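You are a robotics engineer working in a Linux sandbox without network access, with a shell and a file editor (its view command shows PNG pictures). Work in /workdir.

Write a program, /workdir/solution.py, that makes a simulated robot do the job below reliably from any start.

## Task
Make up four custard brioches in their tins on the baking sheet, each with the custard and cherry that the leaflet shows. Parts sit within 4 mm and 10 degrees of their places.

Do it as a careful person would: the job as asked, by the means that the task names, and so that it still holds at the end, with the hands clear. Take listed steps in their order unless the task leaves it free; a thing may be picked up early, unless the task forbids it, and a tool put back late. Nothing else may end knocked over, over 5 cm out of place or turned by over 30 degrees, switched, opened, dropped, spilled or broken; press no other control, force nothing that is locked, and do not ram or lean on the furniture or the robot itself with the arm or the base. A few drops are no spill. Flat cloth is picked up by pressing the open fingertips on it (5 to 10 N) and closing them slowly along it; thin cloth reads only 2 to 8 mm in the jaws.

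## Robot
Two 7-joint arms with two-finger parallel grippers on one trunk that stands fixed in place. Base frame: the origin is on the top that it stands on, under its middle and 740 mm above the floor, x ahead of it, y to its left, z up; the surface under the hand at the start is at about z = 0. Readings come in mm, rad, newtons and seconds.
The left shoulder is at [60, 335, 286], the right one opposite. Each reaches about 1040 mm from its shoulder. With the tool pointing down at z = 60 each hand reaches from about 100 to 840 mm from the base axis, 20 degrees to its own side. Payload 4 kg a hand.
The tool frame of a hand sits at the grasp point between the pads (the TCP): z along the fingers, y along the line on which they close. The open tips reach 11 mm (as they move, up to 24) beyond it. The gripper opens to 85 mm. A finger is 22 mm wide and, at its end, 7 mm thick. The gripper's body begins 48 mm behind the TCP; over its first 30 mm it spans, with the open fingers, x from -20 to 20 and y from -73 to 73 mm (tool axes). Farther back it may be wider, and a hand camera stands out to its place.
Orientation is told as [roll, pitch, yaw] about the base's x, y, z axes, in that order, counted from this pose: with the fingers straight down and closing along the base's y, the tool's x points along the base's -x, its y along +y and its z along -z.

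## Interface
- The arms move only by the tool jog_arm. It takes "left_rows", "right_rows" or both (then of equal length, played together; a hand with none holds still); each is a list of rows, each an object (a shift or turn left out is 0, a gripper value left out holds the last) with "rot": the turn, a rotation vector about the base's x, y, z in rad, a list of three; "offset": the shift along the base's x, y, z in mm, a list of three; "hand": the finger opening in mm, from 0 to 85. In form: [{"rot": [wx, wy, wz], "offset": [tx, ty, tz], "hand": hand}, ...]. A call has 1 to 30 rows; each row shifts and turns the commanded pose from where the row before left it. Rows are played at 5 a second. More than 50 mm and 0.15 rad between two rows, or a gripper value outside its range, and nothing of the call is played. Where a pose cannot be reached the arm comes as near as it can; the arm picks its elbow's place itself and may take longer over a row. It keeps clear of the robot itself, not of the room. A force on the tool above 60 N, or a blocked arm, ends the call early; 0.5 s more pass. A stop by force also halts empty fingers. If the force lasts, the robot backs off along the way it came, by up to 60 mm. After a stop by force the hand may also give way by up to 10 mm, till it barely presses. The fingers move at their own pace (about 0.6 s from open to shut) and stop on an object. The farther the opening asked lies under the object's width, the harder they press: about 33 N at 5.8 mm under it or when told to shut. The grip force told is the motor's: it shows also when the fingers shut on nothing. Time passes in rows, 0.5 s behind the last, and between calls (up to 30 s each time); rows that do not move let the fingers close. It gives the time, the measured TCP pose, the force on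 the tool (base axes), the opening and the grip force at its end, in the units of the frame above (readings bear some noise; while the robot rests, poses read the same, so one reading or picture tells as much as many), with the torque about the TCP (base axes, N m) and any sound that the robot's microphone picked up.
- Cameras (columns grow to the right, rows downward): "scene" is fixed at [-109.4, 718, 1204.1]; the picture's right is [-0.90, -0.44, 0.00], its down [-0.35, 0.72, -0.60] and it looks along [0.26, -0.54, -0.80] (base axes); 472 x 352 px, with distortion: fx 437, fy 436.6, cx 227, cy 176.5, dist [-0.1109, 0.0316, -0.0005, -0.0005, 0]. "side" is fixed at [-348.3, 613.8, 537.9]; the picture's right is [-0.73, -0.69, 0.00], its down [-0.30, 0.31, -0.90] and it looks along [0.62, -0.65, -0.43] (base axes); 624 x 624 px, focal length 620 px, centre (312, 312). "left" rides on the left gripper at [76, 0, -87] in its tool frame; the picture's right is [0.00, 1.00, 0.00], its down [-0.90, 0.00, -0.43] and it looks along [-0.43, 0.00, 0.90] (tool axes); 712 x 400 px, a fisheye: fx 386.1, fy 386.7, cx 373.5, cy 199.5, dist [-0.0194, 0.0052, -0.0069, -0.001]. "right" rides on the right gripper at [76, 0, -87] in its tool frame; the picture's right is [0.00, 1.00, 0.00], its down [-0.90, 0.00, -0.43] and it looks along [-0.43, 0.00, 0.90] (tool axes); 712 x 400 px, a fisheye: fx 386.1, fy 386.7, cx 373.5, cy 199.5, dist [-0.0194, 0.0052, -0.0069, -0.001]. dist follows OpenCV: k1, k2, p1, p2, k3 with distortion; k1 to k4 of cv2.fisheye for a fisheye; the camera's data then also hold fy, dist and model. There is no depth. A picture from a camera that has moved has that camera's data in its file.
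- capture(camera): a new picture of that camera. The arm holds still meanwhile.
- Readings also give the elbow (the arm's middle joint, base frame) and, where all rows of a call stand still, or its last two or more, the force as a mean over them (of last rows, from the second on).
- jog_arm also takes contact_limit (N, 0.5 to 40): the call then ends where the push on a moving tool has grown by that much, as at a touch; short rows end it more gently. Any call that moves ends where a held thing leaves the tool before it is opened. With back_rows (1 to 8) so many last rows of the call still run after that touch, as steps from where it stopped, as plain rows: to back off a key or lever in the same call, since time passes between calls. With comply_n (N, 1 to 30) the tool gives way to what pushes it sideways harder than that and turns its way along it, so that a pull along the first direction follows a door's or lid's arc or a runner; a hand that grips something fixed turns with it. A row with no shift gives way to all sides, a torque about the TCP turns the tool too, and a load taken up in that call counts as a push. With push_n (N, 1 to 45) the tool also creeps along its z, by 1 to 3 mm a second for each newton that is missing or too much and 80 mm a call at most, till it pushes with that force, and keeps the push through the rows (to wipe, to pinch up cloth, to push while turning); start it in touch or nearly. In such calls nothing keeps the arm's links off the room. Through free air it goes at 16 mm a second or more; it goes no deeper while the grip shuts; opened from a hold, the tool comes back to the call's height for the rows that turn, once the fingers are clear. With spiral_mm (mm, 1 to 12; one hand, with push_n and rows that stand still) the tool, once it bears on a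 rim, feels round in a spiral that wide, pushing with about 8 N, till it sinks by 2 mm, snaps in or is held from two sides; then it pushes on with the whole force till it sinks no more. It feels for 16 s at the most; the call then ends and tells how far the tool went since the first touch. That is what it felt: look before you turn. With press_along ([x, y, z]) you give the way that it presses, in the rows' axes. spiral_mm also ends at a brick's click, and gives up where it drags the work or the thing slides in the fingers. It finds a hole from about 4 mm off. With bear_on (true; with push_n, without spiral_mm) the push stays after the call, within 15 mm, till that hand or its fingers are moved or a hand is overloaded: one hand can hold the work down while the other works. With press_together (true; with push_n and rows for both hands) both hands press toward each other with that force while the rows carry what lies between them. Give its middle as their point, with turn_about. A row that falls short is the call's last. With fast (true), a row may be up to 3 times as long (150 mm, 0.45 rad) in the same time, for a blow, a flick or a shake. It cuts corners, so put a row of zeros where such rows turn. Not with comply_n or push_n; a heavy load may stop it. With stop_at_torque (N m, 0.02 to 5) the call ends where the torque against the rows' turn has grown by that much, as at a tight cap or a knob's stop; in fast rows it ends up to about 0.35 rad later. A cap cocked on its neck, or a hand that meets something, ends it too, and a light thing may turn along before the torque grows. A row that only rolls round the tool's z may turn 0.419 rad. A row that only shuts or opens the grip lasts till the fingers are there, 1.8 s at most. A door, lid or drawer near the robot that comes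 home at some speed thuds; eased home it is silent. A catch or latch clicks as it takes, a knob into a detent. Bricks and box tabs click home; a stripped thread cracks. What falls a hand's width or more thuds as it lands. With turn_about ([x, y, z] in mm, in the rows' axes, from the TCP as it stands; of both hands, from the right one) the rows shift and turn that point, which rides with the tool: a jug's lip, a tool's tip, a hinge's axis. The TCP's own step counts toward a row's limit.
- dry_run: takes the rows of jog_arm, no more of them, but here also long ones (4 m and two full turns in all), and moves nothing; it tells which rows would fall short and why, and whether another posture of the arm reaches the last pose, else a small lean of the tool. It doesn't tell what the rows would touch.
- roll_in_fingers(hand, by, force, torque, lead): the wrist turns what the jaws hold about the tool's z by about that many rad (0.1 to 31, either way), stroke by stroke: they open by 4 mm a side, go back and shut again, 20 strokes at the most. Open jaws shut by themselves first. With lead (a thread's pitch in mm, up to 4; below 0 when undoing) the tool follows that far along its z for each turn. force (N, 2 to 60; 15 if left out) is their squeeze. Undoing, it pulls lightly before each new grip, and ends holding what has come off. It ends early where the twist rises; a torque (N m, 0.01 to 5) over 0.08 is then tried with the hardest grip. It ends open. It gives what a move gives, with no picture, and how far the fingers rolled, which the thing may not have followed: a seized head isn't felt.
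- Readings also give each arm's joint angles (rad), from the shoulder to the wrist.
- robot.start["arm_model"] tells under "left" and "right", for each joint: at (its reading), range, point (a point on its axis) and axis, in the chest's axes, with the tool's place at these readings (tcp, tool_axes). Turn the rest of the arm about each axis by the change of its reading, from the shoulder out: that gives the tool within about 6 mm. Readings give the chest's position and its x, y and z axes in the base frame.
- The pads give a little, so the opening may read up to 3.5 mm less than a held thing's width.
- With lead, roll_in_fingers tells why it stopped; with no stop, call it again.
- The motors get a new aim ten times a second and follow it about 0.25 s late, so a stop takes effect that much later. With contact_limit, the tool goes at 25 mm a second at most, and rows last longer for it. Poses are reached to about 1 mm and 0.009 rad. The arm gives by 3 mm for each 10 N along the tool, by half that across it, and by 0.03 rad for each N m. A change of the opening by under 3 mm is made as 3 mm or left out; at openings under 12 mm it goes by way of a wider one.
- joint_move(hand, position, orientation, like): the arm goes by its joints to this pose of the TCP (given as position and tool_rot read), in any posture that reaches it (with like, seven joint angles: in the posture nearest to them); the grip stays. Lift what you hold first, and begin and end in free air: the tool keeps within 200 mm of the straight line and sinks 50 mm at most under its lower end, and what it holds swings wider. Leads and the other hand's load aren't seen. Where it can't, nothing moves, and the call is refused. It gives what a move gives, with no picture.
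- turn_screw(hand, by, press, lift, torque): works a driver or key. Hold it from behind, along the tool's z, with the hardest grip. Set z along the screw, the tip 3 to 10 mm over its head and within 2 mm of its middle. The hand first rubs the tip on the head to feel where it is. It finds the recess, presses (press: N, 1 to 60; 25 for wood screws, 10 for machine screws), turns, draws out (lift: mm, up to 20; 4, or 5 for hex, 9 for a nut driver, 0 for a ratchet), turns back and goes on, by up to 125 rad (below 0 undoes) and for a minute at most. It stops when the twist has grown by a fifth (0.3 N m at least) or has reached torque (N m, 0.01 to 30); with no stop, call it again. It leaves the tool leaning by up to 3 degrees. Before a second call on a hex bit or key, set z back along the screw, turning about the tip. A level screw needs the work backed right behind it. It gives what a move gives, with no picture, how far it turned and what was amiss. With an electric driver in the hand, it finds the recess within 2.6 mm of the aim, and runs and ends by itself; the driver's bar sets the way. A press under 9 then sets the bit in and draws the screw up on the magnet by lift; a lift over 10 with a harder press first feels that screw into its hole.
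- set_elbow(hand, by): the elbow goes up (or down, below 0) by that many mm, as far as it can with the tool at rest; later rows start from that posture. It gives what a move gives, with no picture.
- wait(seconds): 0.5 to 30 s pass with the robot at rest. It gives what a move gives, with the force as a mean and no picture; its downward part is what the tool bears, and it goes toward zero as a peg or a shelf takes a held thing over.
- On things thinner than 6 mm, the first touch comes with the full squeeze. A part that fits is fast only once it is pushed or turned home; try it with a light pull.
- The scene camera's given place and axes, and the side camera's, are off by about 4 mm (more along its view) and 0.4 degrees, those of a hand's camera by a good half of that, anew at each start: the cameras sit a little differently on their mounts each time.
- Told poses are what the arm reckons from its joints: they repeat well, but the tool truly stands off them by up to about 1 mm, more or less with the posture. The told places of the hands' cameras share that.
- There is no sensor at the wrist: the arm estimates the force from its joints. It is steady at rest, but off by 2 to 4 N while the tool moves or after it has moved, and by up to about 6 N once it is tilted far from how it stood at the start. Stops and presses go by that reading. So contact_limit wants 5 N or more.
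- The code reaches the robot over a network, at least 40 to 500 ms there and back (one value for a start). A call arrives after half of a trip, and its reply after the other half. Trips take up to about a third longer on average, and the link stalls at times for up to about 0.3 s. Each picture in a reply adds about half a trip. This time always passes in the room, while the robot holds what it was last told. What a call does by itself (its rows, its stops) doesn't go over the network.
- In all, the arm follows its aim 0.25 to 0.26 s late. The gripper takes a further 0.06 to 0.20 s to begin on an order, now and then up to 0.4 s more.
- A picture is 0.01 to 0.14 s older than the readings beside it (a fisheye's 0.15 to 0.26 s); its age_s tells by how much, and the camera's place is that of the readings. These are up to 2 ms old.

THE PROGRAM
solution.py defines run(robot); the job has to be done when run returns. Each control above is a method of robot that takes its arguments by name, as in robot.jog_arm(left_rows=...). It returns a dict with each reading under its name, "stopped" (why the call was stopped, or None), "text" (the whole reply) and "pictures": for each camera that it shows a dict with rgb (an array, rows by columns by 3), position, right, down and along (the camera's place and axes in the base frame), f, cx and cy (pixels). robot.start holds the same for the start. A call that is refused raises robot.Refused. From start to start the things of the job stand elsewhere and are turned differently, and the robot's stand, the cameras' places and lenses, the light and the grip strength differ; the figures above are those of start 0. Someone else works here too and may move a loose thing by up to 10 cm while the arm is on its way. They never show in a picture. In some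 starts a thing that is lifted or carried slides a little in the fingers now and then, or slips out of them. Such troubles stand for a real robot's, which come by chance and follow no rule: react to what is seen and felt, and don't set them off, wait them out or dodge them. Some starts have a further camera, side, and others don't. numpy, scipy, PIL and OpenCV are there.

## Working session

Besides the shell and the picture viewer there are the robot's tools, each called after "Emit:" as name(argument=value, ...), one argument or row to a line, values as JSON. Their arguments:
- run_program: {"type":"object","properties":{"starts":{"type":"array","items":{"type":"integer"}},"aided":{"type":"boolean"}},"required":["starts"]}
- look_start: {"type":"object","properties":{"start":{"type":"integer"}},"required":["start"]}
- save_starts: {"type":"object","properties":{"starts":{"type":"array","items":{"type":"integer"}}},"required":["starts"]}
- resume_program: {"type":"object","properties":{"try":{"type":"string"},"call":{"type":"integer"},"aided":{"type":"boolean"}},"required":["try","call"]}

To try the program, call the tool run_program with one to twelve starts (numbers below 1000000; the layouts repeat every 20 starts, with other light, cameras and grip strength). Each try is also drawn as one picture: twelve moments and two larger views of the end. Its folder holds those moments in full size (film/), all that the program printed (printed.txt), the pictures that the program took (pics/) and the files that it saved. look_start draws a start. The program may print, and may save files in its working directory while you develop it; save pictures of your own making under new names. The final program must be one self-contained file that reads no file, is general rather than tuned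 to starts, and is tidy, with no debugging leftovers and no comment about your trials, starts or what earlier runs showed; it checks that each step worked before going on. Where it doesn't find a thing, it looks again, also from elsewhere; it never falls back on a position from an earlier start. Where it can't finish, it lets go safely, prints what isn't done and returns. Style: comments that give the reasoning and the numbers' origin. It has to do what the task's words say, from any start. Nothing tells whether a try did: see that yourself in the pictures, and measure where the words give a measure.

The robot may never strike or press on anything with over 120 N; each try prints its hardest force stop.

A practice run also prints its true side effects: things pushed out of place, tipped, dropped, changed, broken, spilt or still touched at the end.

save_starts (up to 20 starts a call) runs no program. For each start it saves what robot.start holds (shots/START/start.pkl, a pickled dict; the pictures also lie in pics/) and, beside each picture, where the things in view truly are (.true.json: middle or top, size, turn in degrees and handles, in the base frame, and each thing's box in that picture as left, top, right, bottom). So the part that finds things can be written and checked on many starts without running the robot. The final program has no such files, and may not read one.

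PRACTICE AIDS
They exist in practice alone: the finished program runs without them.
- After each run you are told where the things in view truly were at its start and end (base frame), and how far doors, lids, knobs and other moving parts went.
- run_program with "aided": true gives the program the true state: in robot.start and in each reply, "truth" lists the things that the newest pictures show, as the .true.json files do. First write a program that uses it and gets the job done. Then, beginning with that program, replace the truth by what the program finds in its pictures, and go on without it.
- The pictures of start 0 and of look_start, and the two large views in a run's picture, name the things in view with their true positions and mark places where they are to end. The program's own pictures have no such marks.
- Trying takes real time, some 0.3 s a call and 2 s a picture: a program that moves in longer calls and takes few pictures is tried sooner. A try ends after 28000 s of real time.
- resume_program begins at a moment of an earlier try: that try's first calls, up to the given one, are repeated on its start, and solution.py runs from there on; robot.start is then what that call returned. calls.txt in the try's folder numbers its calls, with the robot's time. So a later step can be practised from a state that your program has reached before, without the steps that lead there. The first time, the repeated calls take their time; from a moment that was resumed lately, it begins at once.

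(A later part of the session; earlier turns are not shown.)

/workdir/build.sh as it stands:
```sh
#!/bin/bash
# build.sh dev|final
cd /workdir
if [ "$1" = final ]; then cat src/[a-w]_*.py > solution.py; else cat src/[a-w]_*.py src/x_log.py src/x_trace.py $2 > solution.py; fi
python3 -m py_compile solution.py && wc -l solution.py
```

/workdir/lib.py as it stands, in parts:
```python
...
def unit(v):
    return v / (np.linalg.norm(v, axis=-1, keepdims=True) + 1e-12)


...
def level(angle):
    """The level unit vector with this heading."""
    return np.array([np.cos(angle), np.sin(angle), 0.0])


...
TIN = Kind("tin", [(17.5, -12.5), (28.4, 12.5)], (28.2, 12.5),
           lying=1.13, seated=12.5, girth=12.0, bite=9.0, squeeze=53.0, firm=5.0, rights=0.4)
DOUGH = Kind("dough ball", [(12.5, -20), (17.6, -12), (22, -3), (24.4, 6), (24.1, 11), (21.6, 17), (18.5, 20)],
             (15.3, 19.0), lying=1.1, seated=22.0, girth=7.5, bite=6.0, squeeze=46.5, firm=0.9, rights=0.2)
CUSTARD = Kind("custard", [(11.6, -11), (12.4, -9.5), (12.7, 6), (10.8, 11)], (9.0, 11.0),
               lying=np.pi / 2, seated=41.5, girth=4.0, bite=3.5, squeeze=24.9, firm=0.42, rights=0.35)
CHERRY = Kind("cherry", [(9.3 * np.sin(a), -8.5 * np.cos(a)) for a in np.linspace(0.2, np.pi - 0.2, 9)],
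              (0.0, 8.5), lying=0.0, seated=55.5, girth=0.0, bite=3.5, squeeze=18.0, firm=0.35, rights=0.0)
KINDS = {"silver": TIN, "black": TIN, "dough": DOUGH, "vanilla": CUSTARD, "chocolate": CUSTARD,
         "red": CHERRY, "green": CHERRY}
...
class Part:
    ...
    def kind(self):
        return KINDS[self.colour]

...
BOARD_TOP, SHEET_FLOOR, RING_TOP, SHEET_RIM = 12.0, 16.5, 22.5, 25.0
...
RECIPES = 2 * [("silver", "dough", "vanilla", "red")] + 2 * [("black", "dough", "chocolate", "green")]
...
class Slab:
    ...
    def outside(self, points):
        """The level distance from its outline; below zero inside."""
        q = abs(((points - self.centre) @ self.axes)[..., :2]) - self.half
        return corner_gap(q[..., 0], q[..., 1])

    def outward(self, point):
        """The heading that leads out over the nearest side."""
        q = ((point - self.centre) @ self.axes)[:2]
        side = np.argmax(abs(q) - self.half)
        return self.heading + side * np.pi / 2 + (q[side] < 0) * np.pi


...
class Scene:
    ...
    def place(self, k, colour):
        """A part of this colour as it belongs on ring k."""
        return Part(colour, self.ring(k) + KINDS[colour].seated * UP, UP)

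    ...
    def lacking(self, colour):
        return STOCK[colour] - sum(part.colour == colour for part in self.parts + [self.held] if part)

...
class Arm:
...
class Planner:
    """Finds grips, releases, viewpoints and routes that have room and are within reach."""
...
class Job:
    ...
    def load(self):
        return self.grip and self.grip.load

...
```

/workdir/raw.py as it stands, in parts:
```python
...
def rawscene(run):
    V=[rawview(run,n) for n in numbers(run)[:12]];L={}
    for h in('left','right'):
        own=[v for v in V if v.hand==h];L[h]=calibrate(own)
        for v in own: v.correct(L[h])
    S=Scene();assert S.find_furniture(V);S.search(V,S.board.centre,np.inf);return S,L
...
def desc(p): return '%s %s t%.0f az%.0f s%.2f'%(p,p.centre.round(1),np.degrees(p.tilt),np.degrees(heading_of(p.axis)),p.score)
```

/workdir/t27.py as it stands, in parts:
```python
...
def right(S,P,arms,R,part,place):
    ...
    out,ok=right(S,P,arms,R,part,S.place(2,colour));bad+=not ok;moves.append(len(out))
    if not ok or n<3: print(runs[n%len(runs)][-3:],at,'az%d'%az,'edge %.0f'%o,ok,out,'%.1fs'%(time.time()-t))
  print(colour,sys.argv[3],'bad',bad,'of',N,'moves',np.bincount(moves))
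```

```bash
cd /workdir && cat > t45.py <<'EOF'
# all 20 layouts: do grips survive shaken estimates?
from raw import *
from t27 import right
import sys,copy
runs=sorted(glob.glob('runs/024_start*')+glob.glob('runs/025_start*'))[int(sys.argv[1])::2]
rng=np.random.default_rng(1)
for run in runs:
    f='/tmp/raw_%s.pkl'%run[-3:]
    if not os.path.exists(f): pickle.dump(rawscene(run),open(f,'wb'))
    S0,_=pickle.load(open(f,'rb'));print(run[-3:],len(S0.loose),{c:S0.lacking(c) for c in KINDS if S0.lacking(c)},flush=True)
    order=[TIN,DOUGH,CUSTARD,CHERRY]
    for i,p0 in enumerate(S0.loose):
        if p0.stands and p0.centre[2]>BOARD_TOP+p0.kind.half-3 and p0.kind is CHERRY: continue
        onboard=p0.stands and p0.centre[2]>BOARD_TOP+p0.kind.half-3
        res=[]
        for n in range(1 if onboard else 8):
            S=copy.deepcopy(S0);part=S.loose[i];layer=order.index(part.kind)
            S.loose=[p for p in S.loose if p is part or order.index(p.kind)>layer or (order.index(p.kind)==layer and (onboard or not p.stands))]
            for k in range(4): S.stacks[k]=[S.place(k,c) for c in RECIPES[k][:layer]]
            if not onboard:
                part.centre=part.centre+np.append(-level(S.board.outward(part.centre))[:2]*[3,-3][n%4==3]+rng.normal(0,1,2),rng.normal(0,.6))
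                if not part.stands: part.axis=unit(part.axis+rng.normal(0,.04,3))
                if part.kind is CUSTARD and n%2: part.axis=-part.axis
            R={};arms=[Arm(None,R,x) for x in('left','right')];P=Planner(S,arms)
            ks=[k for k in range(4) if RECIPES[k][layer]==part.colour]
            try: out,ok=right(S,P,arms,R,part,S.place(ks[n%len(ks)],part.colour))
            except Exception as e: out,ok=[repr(e)],False
            res.append(str(len(out)) if ok else 'X')
        if not onboard or res!=['0']: print('    ',desc(p0),'edge %.0f'%S0.board.outside(p0.centre),''.join(res),flush=True)
EOF
python3 -c "import dev"; (python3 t45.py 0 > /tmp/b0.txt 2>&1 &); timeout 570 python3 t45.py 1 > /tmp/b1.txt 2>&1; sleep 5; cat /tmp/b0.txt /tmp/b1.txt
```

```text
700 16 {}
     silver tin [163.9  38.9  18.6] t24 az177 s0.61 edge 16 11111111
702 16 {}
     silver tin [165.9 -40.9  18.3] t26 az178 s0.68 edge 15 11111111
     dough ball [365.9 385.1  21.5] t62 az88 s0.80 edge 26 11111111
704 16 {}
     silver tin [482.8 198.5  19.5] t32 az1 s0.67 edge 12 11111111
     chocolate custard [ 287.7 -564.6   12.5] t90 az-76 s0.88 edge 30 11111111
706 16 {}
     black tin [401.9 279.2  20.8] t65 az87 s0.63 edge 20 11111111
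     chocolate custard [ 163.1 -326.8   12.5] t90 az-1 s0.75 edge 18 12121212
708 16 {}
     black tin [154.2 -21.2  21.1] t65 az172 s0.47 edge 20 11111111
     dough ball [ 339.5 -636.6   21. ] t62 az-93 s0.92 edge 25 11111111
710 16 {}
712 16 {}
     vanilla custard [ 366.5 -543.3   11. ] t0 az-75 s0.88 edge 15 02020202
714 16 {}
     dough ball [ 159.5 -227.    21.1] t63 az-174 s0.88 edge 22 11111111
     chocolate custard [148.6  24.3  12.5] t89 az176 s0.76 edge 32 21212121
716 16 {}
     dough ball [511.2 327.5  21.3] t64 az-0 s0.86 edge 19 11111111
     chocolate custard [ 385.6 -501.4   11. ] t0 az-142 s0.77 edge 48 02020202
718 16 {}
     silver tin [479.5 368.2  21. ] t65 az7 s0.77 edge 21 11111111
     vanilla custard [114.9 -15.5  11. ] t0 az128 s0.83 edge 15 02021202
     chocolate custard [ 350.2 -441.1   12.5] t89 az-93 s0.83 edge 30 11111111
     chocolate custard [ 115.9 -199.    11. ] t0 az24 s0.79 edge 14 02020202
701 16 {}
     black tin [520.7 236.4  21. ] t65 az-5 s0.60 edge 21 11111111
     chocolate custard [ 286.  -585.1   12.5] t90 az-85 s0.87 edge 29 11111111
703 16 {}
     silver tin [165.4 112.6  18.8] t27 az-177 s0.72 edge 14 11111111
705 16 {}
     vanilla custard [ 240.  -497.6   11. ] t0 az-77 s0.88 edge 9 02020202
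707 16 {}
     black tin [ 170.5 -162.6   19.9] t33 az-177 s0.54 edge 12 11111111
     chocolate custard [ 166.8 -429.2   11. ] t0 az4 s0.73 edge 15 02120212
709 16 {}
     silver tin [280.5 424.3  18.8] t25 az93 s0.71 edge 13 11111111
     black tin [161.7 102.5  18.9] t25 az-178 s0.48 edge 20 11111111
     chocolate custard [ 410.5 -521.    11. ] t0 az-158 s0.73 edge 10 02020202
711 16 {}
     silver tin [364.9 323.   19.1] t25 az89 s0.66 edge 14 11111111
     silver tin [ 160.3 -152.7   20.6] t66 az-177 s0.72 edge 21 11111111
     black tin [164.8   2.8  17.9] t22 az-178 s0.53 edge 16 11111111
     dough ball [ 159.7 -346.2   20.9] t62 az-179 s0.85 edge 22 22222222
713 16 {}
     dough ball [ 406.7 -592.2   21.3] t64 az-90 s0.80 edge 28 11111111
     dough ball [ 150.4 -291.4   21.3] t62 az-175 s0.88 edge 30 22222222
     dough ball [447.  388.8  21.4] t62 az87 s0.85 edge 30 11111111
     chocolate custard [ 166.1 -369.5   12.8] t90 az4 s0.78 edge 14 12121212
715 16 {}
     silver tin [393.6 478.5  18.5] t24 az91 s0.72 edge 17 11111111
     dough ball [ 259.8 -485.2   21. ] t63 az-96 s0.78 edge 29 11111111
     dough ball [527.7 311.3  21.1] t65 az-0 s0.86 edge 19 11111111
717 16 {}
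     black tin [514.5 192.4  21. ] t66 az1 s0.68 edge 22 11111111
719 16 {}
     black tin [518.8 229.4  21.1] t64 az2 s0.59 edge 21 11111111
```

```bash
cd /workdir && ./build.sh dev
```

```text
2061 solution.py
```

Emit:
run_program(
  starts=[713,716,718,708,701,719],
  aided=true,
)

```text
start 713: the program ran to its end; ended at 1578 s after 1096 calls; force stops 0; side effects: none; picture: runs/026_start713/film.png
truly, at the start (base frame, mm): ringed baking sheet middle [345.0, -100.0, 19.0], turned -90.0 degrees; silver fluted tin middle [337.0, 358.0, 25.0], turned 126.0 degrees; hollowed dough ball middle [447.0, 391.0, 22.0], turned 4.0 degrees; set vanilla custard middle [475.0, -260.0, 23.0], turned -114.0 degrees; red candied cherry middle [300.0, -280.0, 21.0], turned -90.0 degrees; silver fluted tin middle [315.0, 81.0, 25.0], turned 44.0 degrees; hollowed dough ball middle [211.0, 224.0, 32.0], turned -36.0 degrees; set vanilla custard middle [506.0, -444.0, 23.0], turned -113.0 degrees; red candied cherry middle [240.0, -345.0, 21.0], turned -90.0 degrees; black fluted tin middle [212.0, 316.0, 25.0], turned 63.0 degrees; hollowed dough ball middle [406.0, -591.0, 22.0], turned -58.0 degrees; set chocolate custard middle [165.0, -367.0, 13.0], turned 96.0 degrees; green candied cherry middle [240.0, -280.0, 21.0], turned -90.0 degrees; black fluted tin middle [457.0, 258.0, 25.0], turned 89.0 degrees; hollowed dough ball middle [150.0, -289.0, 22.0], turned -146.0 degrees; set chocolate custard middle [392.0, -416.0, 23.0], turned 34.0 degrees
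truly, at the end (base frame, mm): ringed baking sheet middle [302.0, -70.0, 19.0], turned -90.0 degrees; silver fluted tin middle [353.0, -121.0, 29.0], turned 128.0 degrees; hollowed dough ball middle [352.0, -21.0, 39.0], turned -15.0 degrees; set vanilla custard middle [252.0, -21.0, 58.0], turned -113.0 degrees; red candied cherry middle [252.0, -21.0, 72.0], turned -89.0 degrees; silver fluted tin middle [253.0, -20.0, 29.0], turned 45.0 degrees; hollowed dough ball middle [253.0, -20.0, 39.0], turned -37.0 degrees; set vanilla custard middle [354.0, -122.0, 58.0], turned -112.0 degrees; red candied cherry middle [354.0, -122.0, 72.0], turned -92.0 degrees; black fluted tin middle [253.0, -120.0, 29.0], turned 123.0 degrees; hollowed dough ball middle [253.0, -121.0, 39.0], turned 76.0 degrees; set chocolate custard middle [252.0, -121.0, 58.0], turned -74.0 degrees; green candied cherry middle [353.0, -21.0, 72.0], turned -89.0 degrees; black fluted tin middle [352.0, -21.0, 29.0], turned 89.0 degrees; hollowed dough ball middle [354.0, -122.0, 39.0], turned -105.0 degrees; set chocolate custard middle [353.0, -21.0, 58.0], turned 34.0 degrees
Taking stock: the seat for the silver tin isn't as it was.
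Taking stock: the part has slipped out of the fingers.
All four brioches are made up.

start 716: the program ran to its end; ended at 1170 s after 1144 calls; force stops 0; side effects: none; picture: runs/026_start716/film.png
truly, at the start (base frame, mm): ringed baking sheet middle [321.0, 8.0, 19.0], turned -91.0 degrees; silver fluted tin middle [167.0, 52.0, 25.0], turned -8.0 degrees; hollowed dough ball middle [511.0, 329.0, 21.0], turned -149.0 degrees; set vanilla custard middle [433.0, -169.0, 23.0], turned -95.0 degrees; red candied cherry middle [272.0, -171.0, 21.0], turned -91.0 degrees; silver fluted tin middle [210.0, 413.0, 25.0], turned 83.0 degrees; hollowed dough ball middle [322.0, 181.0, 32.0], turned 129.0 degrees; set vanilla custard middle [337.0, -403.0, 23.0], turned -74.0 degrees; red candied cherry middle [211.0, -235.0, 21.0], turned -91.0 degrees; black fluted tin middle [171.0, 242.0, 25.0], turned -61.0 degrees; hollowed dough ball middle [270.0, -430.0, 32.0], turned 27.0 degrees; set chocolate custard middle [384.0, -501.0, 11.0], turned -66.0 degrees; green candied cherry middle [212.0, -170.0, 21.0], turned -91.0 degrees; black fluted tin middle [294.0, 347.0, 25.0], turned 131.0 degrees; hollowed dough ball middle [401.0, -301.0, 32.0], turned -49.0 degrees; set chocolate custard middle [329.0, -314.0, 23.0], turned 80.0 degrees
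truly, at the end (base frame, mm): ringed baking sheet middle [321.0, 8.0, 19.0], turned -91.0 degrees; silver fluted tin middle [271.0, 60.0, 29.0], turned -9.0 degrees; hollowed dough ball middle [271.0, -41.0, 39.0], turned -105.0 degrees; set vanilla custard middle [271.0, 60.0, 58.0], turned -96.0 degrees; red candied cherry middle [271.0, 60.0, 72.0], turned -91.0 degrees; silver fluted tin middle [369.0, -43.0, 29.0], turned 76.0 degrees; hollowed dough ball middle [272.0, 60.0, 39.0], turned 132.0 degrees; set vanilla custard middle [371.0, -42.0, 58.0], turned -74.0 degrees; red candied cherry middle [370.0, -42.0, 72.0], turned -90.0 degrees; black fluted tin middle [371.0, 57.0, 29.0], turned -62.0 degrees; hollowed dough ball middle [372.0, 56.0, 39.0], turned 26.0 degrees; set chocolate custard middle [271.0, -40.0, 58.0], turned 130.0 degrees; green candied cherry middle [372.0, 57.0, 72.0], turned -94.0 degrees; black fluted tin middle [270.0, -40.0, 29.0], turned 132.0 degrees; hollowed dough ball middle [371.0, -43.0, 39.0], turned -45.0 degrees; set chocolate custard middle [372.0, 57.0, 58.0], turned 77.0 degrees
Taking stock: the silver tin isn't where it was.
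Taking stock: the part has slipped out of the fingers.
Taking stock: the silver tin isn't where it was.
Taking stock: the silver tin isn't where it was.
Taking stock: the silver tin isn't where it was.
Taking stock: the silver tin isn't where it was.
Taking stock: the silver tin isn't where it was.
Taking stock: the part has slipped out of the fingers.
Taking stock: the chocolate custard isn't where it was.
Taking stock: the fingers didn't get hold of the green cherry.
All four brioches are made up.

start 718: the program ran to its end; ended at 927 s after 741 calls; force stops 0; side effects: none; picture: runs/026_start718/film.png
truly, at the start (base frame, mm): ringed baking sheet middle [295.0, 50.0, 19.0], turned -90.0 degrees; silver fluted tin middle [163.0, 393.0, 25.0], turned 1.0 degrees; hollowed dough ball middle [274.0, 332.0, 32.0], turned -66.0 degrees; set vanilla custard middle [450.0, -31.0, 23.0], turned 165.0 degrees; red candied cherry middle [250.0, -130.0, 21.0], turned -90.0 degrees; silver fluted tin middle [480.0, 369.0, 21.0], turned -89.0 degrees; hollowed dough ball middle [244.0, 412.0, 32.0], turned -52.0 degrees; set vanilla custard middle [116.0, -15.0, 11.0], turned 29.0 degrees; red candied cherry middle [190.0, -195.0, 21.0], turned -90.0 degrees; black fluted tin middle [370.0, 222.0, 25.0], turned -105.0 degrees; hollowed dough ball middle [443.0, -304.0, 32.0], turned -89.0 degrees; set chocolate custard middle [116.0, -198.0, 11.0], turned -176.0 degrees; green candied cherry middle [190.0, -130.0, 21.0], turned -90.0 degrees; black fluted tin middle [441.0, 459.0, 25.0], turned 49.0 degrees; hollowed dough ball middle [234.0, -288.0, 32.0], turned -177.0 degrees; set chocolate custard middle [351.0, -441.0, 13.0], turned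 -2.0 degrees
truly, at the end (base frame, mm): ringed baking sheet middle [295.0, 50.0, 19.0], turned -90.0 degrees; silver fluted tin middle [244.0, 101.0, 29.0], turned 43.0 degrees; hollowed dough ball middle [244.0, 101.0, 39.0], turned -66.0 degrees; set vanilla custard middle [346.0, 0.0, 58.0], turned 165.0 degrees; red candied cherry middle [244.0, 100.0, 72.0], turned -89.0 degrees; silver fluted tin middle [345.0, 1.0, 29.0], turned -15.0 degrees; hollowed dough ball middle [345.0, 100.0, 39.0], turned -45.0 degrees; set vanilla custard middle [244.0, 100.0, 58.0], turned -151.0 degrees; red candied cherry middle [346.0, 0.0, 72.0], turned -91.0 degrees; black fluted tin middle [345.0, 100.0, 29.0], turned -105.0 degrees; hollowed dough ball middle [245.0, 0.0, 39.0], turned -89.0 degrees; set chocolate custard middle [344.0, 101.0, 58.0], turned 174.0 degrees; green candied cherry middle [344.0, 101.0, 72.0], turned -90.0 degrees; black fluted tin middle [245.0, -1.0, 29.0], turned 34.0 degrees; hollowed dough ball middle [345.0, 0.0, 39.0], turned -177.0 degrees; set chocolate custard middle [245.0, 1.0, 58.0], turned -15.0 degrees
Taking stock: the part has slipped out of the fingers.
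Taking stock: the dough ball isn't where it was.
All four brioches are made up.

start 708: the program ran to its end; ended at 1107 s after 815 calls; force stops 0; side effects: none; picture: runs/026_start708/film.png
truly, at the start (base frame, mm): ringed baking sheet middle [338.0, -151.0, 19.0], turned -90.0 degrees; silver fluted tin middle [230.0, 60.0, 25.0], turned -99.0 degrees; hollowed dough ball middle [485.0, 161.0, 32.0], turned 139.0 degrees; set vanilla custard middle [455.0, -368.0, 23.0], turned 25.0 degrees; red candied cherry middle [293.0, -331.0, 21.0], turned -90.0 degrees; silver fluted tin middle [354.0, 152.0, 25.0], turned 124.0 degrees; hollowed dough ball middle [224.0, 234.0, 32.0], turned 18.0 degrees; set vanilla custard middle [489.0, -415.0, 23.0], turned -111.0 degrees; red candied cherry middle [233.0, -396.0, 21.0], turned -90.0 degrees; black fluted tin middle [154.0, -19.0, 21.0], turned -37.0 degrees; hollowed dough ball middle [339.0, -636.0, 22.0], turned -176.0 degrees; set chocolate custard middle [438.0, -550.0, 23.0], turned 35.0 degrees; green candied cherry middle [233.0, -331.0, 21.0], turned -90.0 degrees; black fluted tin middle [453.0, 265.0, 25.0], turned -72.0 degrees; hollowed dough ball middle [243.0, -487.0, 32.0], turned 123.0 degrees; set chocolate custard middle [374.0, -424.0, 23.0], turned 14.0 degrees
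truly, at the end (base frame, mm): ringed baking sheet middle [338.0, -151.0, 19.0], turned -90.0 degrees; silver fluted tin middle [288.0, -101.0, 29.0], turned -100.0 degrees; hollowed dough ball middle [289.0, -101.0, 39.0], turned 139.0 degrees; set vanilla custard middle [290.0, -101.0, 58.0], turned 24.0 degrees; red candied cherry middle [290.0, -101.0, 72.0], turned -88.0 degrees; silver fluted tin middle [387.0, -201.0, 29.0], turned 125.0 degrees; hollowed dough ball middle [389.0, -102.0, 39.0], turned 17.0 degrees; set vanilla custard middle [388.0, -202.0, 58.0], turned -111.0 degrees; red candied cherry middle [388.0, -202.0, 72.0], turned -92.0 degrees; black fluted tin middle [288.0, -201.0, 29.0], turned -15.0 degrees; hollowed dough ball middle [288.0, -201.0, 39.0], turned -165.0 degrees; set chocolate custard middle [287.0, -202.0, 58.0], turned 49.0 degrees; green candied cherry middle [387.0, -102.0, 72.0], turned -89.0 degrees; black fluted tin middle [387.0, -101.0, 29.0], turned -74.0 degrees; hollowed dough ball middle [389.0, -202.0, 39.0], turned 123.0 degrees; set chocolate custard middle [388.0, -102.0, 58.0], turned 14.0 degrees
Taking stock: the part has slipped out of the fingers.
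Taking stock: the part has slipped out of the fingers.
Taking stock: the part has slipped out of the fingers.
All four brioches are made up.

start 701: the program ran to its end; ended at 890 s after 657 calls; force stops 0; side effects: none; picture: runs/026_start701/film.png
truly, at the start (base frame, mm): ringed baking sheet middle [331.0, -94.0, 19.0], turned -91.0 degrees; silver fluted tin middle [176.0, 214.0, 25.0], turned 11.0 degrees; hollowed dough ball middle [474.0, 155.0, 32.0], turned 97.0 degrees; set vanilla custard middle [488.0, -65.0, 23.0], turned -7.0 degrees; red candied cherry middle [283.0, -273.0, 21.0], turned -91.0 degrees; silver fluted tin middle [419.0, 353.0, 25.0], turned -58.0 degrees; hollowed dough ball middle [317.0, 307.0, 32.0], turned -109.0 degrees; set vanilla custard middle [235.0, -408.0, 23.0], turned -110.0 degrees; red candied cherry middle [222.0, -337.0, 21.0], turned -91.0 degrees; black fluted tin middle [201.0, 327.0, 25.0], turned -89.0 degrees; hollowed dough ball middle [484.0, -435.0, 32.0], turned 56.0 degrees; set chocolate custard middle [361.0, -341.0, 23.0], turned -114.0 degrees; green candied cherry middle [223.0, -272.0, 21.0], turned -91.0 degrees; black fluted tin middle [522.0, 236.0, 20.0], turned -38.0 degrees; hollowed dough ball middle [312.0, -472.0, 32.0], turned 37.0 degrees; set chocolate custard middle [287.0, -584.0, 13.0], turned -175.0 degrees
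truly, at the end (base frame, mm): ringed baking sheet middle [331.0, -94.0, 19.0], turned -91.0 degrees; silver fluted tin middle [282.0, -43.0, 29.0], turned 13.0 degrees; hollowed dough ball middle [282.0, -43.0, 39.0], turned 98.0 degrees; set vanilla custard middle [282.0, -44.0, 58.0], turned -7.0 degrees; red candied cherry middle [282.0, -44.0, 72.0], turned -90.0 degrees; silver fluted tin middle [381.0, -144.0, 29.0], turned -58.0 degrees; hollowed dough ball middle [383.0, -44.0, 39.0], turned -105.0 degrees; set vanilla custard middle [379.0, -145.0, 58.0], turned -108.0 degrees; red candied cherry middle [379.0, -145.0, 72.0], turned -92.0 degrees; black fluted tin middle [383.0, -44.0, 29.0], turned -135.0 degrees; hollowed dough ball middle [380.0, -145.0, 39.0], turned 55.0 degrees; set chocolate custard middle [381.0, -45.0, 58.0], turned -112.0 degrees; green candied cherry middle [381.0, -45.0, 72.0], turned -91.0 degrees; black fluted tin middle [279.0, -143.0, 29.0], turned 45.0 degrees; hollowed dough ball middle [280.0, -143.0, 39.0], turned 38.0 degrees; set chocolate custard middle [280.0, -144.0, 58.0], turned 165.0 degrees
All four brioches are made up.

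start 719: the program ran to its end; ended at 688 s after 580 calls; force stops 0; side effects: none; picture: runs/026_start719/film.png
truly, at the start (base frame, mm): ringed baking sheet middle [319.0, -132.0, 19.0], turned -92.0 degrees; silver fluted tin middle [180.0, 221.0, 25.0], turned 34.0 degrees; hollowed dough ball middle [268.0, 70.0, 32.0], turned -123.0 degrees; set vanilla custard middle [464.0, -145.0, 23.0], turned 64.0 degrees; red candied cherry middle [268.0, -310.0, 21.0], turned -92.0 degrees; silver fluted tin middle [358.0, 55.0, 25.0], turned 83.0 degrees; hollowed dough ball middle [352.0, 310.0, 32.0], turned -166.0 degrees; set vanilla custard middle [412.0, -586.0, 23.0], turned 55.0 degrees; red candied cherry middle [205.0, -373.0, 21.0], turned -92.0 degrees; black fluted tin middle [363.0, 173.0, 25.0], turned -55.0 degrees; hollowed dough ball middle [326.0, -507.0, 32.0], turned 22.0 degrees; set chocolate custard middle [436.0, -484.0, 23.0], turned -158.0 degrees; green candied cherry middle [208.0, -308.0, 21.0], turned -92.0 degrees; black fluted tin middle [519.0, 231.0, 20.0], turned 34.0 degrees; hollowed dough ball middle [315.0, -577.0, 32.0], turned 1.0 degrees; set chocolate custard middle [166.0, -158.0, 23.0], turned -112.0 degrees
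truly, at the end (base frame, mm): ringed baking sheet middle [319.0, -132.0, 19.0], turned -92.0 degrees; silver fluted tin middle [367.0, -183.0, 29.0], turned 34.0 degrees; hollowed dough ball middle [272.0, -82.0, 39.0], turned -124.0 degrees; set vanilla custard middle [272.0, -81.0, 58.0], turned 63.0 degrees; red candied cherry middle [271.0, -80.0, 73.0], turned -78.0 degrees; silver fluted tin middle [271.0, -80.0, 29.0], turned 82.0 degrees; hollowed dough ball middle [371.0, -85.0, 39.0], turned -165.0 degrees; set vanilla custard middle [368.0, -184.0, 58.0], turned 54.0 degrees; red candied cherry middle [368.0, -183.0, 72.0], turned -74.0 degrees; black fluted tin middle [371.0, -84.0, 29.0], turned -55.0 degrees; hollowed dough ball middle [368.0, -184.0, 39.0], turned 38.0 degrees; set chocolate custard middle [267.0, -180.0, 58.0], turned -143.0 degrees; green candied cherry middle [370.0, -84.0, 72.0], turned -77.0 degrees; black fluted tin middle [267.0, -181.0, 29.0], turned 45.0 degrees; hollowed dough ball middle [268.0, -180.0, 39.0], turned 2.0 degrees; set chocolate custard middle [371.0, -84.0, 58.0], turned -111.0 degrees
All four brioches are made up.
```

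```bash
cd /workdir; python3 verdict.py 026 | grep -v "^      !"; for s in 713 716 718 708; do echo == $s; grep -n -B7 "SETBACK the part has slipped" runs/026_start$s/log.txt | grep -v "check_top\|tell_ends" | cut -c1-200; done
```

```text
701 worst 1.4 ['green3?'] calls 657 pics 83 time 889 cpu 47 takes 18 
708 worst 2.0 ['green3?'] calls 815 pics 119 time 1106 cpu 64 takes 21 
713 worst 2.8 ['green3?'] calls 1096 pics 143 time 1578 cpu 80 takes 25 
716 worst 1.4 ['green3?'] calls 1144 pics 160 time 1170 cpu 92 takes 32 
718 worst 1.4 ['green3?'] calls 741 pics 102 time 927 cpu 55 takes 21 
719 worst 2.1 ['green3?'] calls 580 pics 77 time 687 cpu 45 takes 17 
== 713
239-    firmness -> w44.4 f1.62
240-   close_on -> w44.4 f1.7
241- #552 t816 leave 3 False
242-   #555 jog_arm STOP stopped in row 20 (right hand): the held thing left the tool; the commanded pose is now the measured one []
243-   firmness -> w43.5 f0.08
244-   firmness -> w43.5 f0.05
245-   measure_load -> load [3.7, 0.0, 18.8] [-0.52, -0.0, -0.85] seen [5.8, 0.6, 20.3] s0.00 w43.5 f0.1 TRUE [-32.7, 6.6, 89.7] tilt 64 vs 7
246:  !! SETBACK the part has slipped out of the fingers
== 716
57-    firmness -> w57.2 f19.60
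58-   close_on -> w57.2 f19.2
59- #103 t117 leave 1 True
60-   #106 jog_arm STOP stopped in row 16 (right hand): the held thing left the tool; the commanded pose is now the measured one []
61-   firmness -> w52.0 f0.05
62-   firmness -> w52.0 f0.05
63-   measure_load -> load [3.6, 0.0, 23.6] [-0.3, -0.0, -0.95] seen [2.9, -3.0, 23.2] s0.31 w52.0 f0.0 TRUE [-1.3, 47.3, 69.1] tilt 12 vs 0
64:  !! SETBACK the part has slipped out of the fingers
--
277-    firmness -> w45.2 f0.78
278-   close_on -> w45.2 f1.1
279- #591 t607 leave 3 True
280-   #594 jog_arm STOP stopped in row 5 (left hand): the held thing left the tool; the commanded pose is now the measured one []
281-   firmness -> w44.8 f0.05
282-   firmness -> w44.8 f0.05
283-   measure_load -> load [0.0, 0.0, 23.3] [0.0, -0.0, -1.0] seen [1.4, 1.9, 24.3] s0.00 w44.8 f0.0 TRUE [-21.3, 46.1, 71.2] tilt 62 vs 0
284:  !! SETBACK the part has slipped out of the fingers
== 718
22-   refresh -> silver tin@[164.2, 392.5, 24.5] t0 az163 s0.78 [true err [1.2, -0.5, -0.5] tilt 0] lacking {}
23-  #25 t44 close_on silver tin@[164.2, 392.5, 24.5] t0 az163 s0.78 right [167.04, 390.89, 47.13, -0.52, 0.3] o82 c2.6
24-    firmness -> w57.5 f18.15
25-   #32 jog_arm STOP stopped in row 5 (right hand): the held thing left the tool; the commanded pose is now the measured one []
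26-    firmness -> w52.7 f0.03
27-    firmness -> w52.7 f0.08
28-    measure_load -> load [-3.9, 0.0, 22.9] [0.3, 0.0, -0.96] seen [-4.3, 0.6, 22.6] s0.30 w52.7 f0.1 TRUE [-18.0, 3.6, 70.3] tilt 0 vs 0
29:   !! SETBACK the part has slipped out of the fingers
== 708
52-   measure_load -> load [-0.3, 0.0, 23.2] [0.0, -0.01, -1.0] seen [-1.2, 0.9, 22.6] s0.64 w56.0 f17.4 TRUE [0.6, 1.2, 21.7] tilt 4 vs 0
53-   refit_sheet -> 0.76 [339.1, -150.4] -0.6
54-  #92 t142 set_down left [389.45, -100.93, 52.69, 0.0, 0.0] o82 c0.0
55-   #93 jog_arm STOP stopped in row 3 (left hand): the held thing left the tool; the commanded pose is now the measured one []
56-    firmness -> w52.8 f0.08
57-    firmness -> w52.8 f0.08
58-    measure_load -> load [-0.3, 0.0, 23.2] [0.0, -0.01, -1.0] seen [-3.7, 2.4, 20.7] s0.09 w52.8 f0.1 TRUE [4.9, -0.2, 66.2] tilt 13 vs 0
59:   !! SETBACK the part has slipped out of the fingers
--
98-    firmness -> w55.6 f18.85
99-   close_on -> w55.6 f18.5
100- #180 t253 leave 3 True
101-   #183 jog_arm STOP stopped in row 4 (left hand): the held thing left the tool; the commanded pose is now the measured one []
102-   firmness -> w53.2 f0.10
103-   firmness -> w53.2 f0.08
104-   measure_load -> load [-0.8, 0.0, 22.7] [0.0, -0.0, -1.0] seen [-1.7, 0.5, 22.1] s0.00 w53.2 f0.1 TRUE [60.9, 42.2, 72.5] tilt 0 vs 0
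105:  !! SETBACK the part has slipped out of the fingers
--
213-    firmness -> w45.2 f1.25
214-   close_on -> w45.2 f0.7
215- #419 t588 leave 3 False
216-   #422 jog_arm STOP stopped in row 6 (right hand): the held thing left the tool; the commanded pose is now the measured one []
217-   firmness -> w44.8 f0.08
218-   firmness -> w44.8 f0.10
219-   measure_load -> load [4.2, 0.0, 19.0] [-0.49, 0.0, -0.87] seen [4.6, 1.1, 19.3] s0.03 w44.8 f0.2 TRUE [-35.6, -7.4, 57.5] tilt 64 vs 51
220:  !! SETBACK the part has slipped out of the fingers
```

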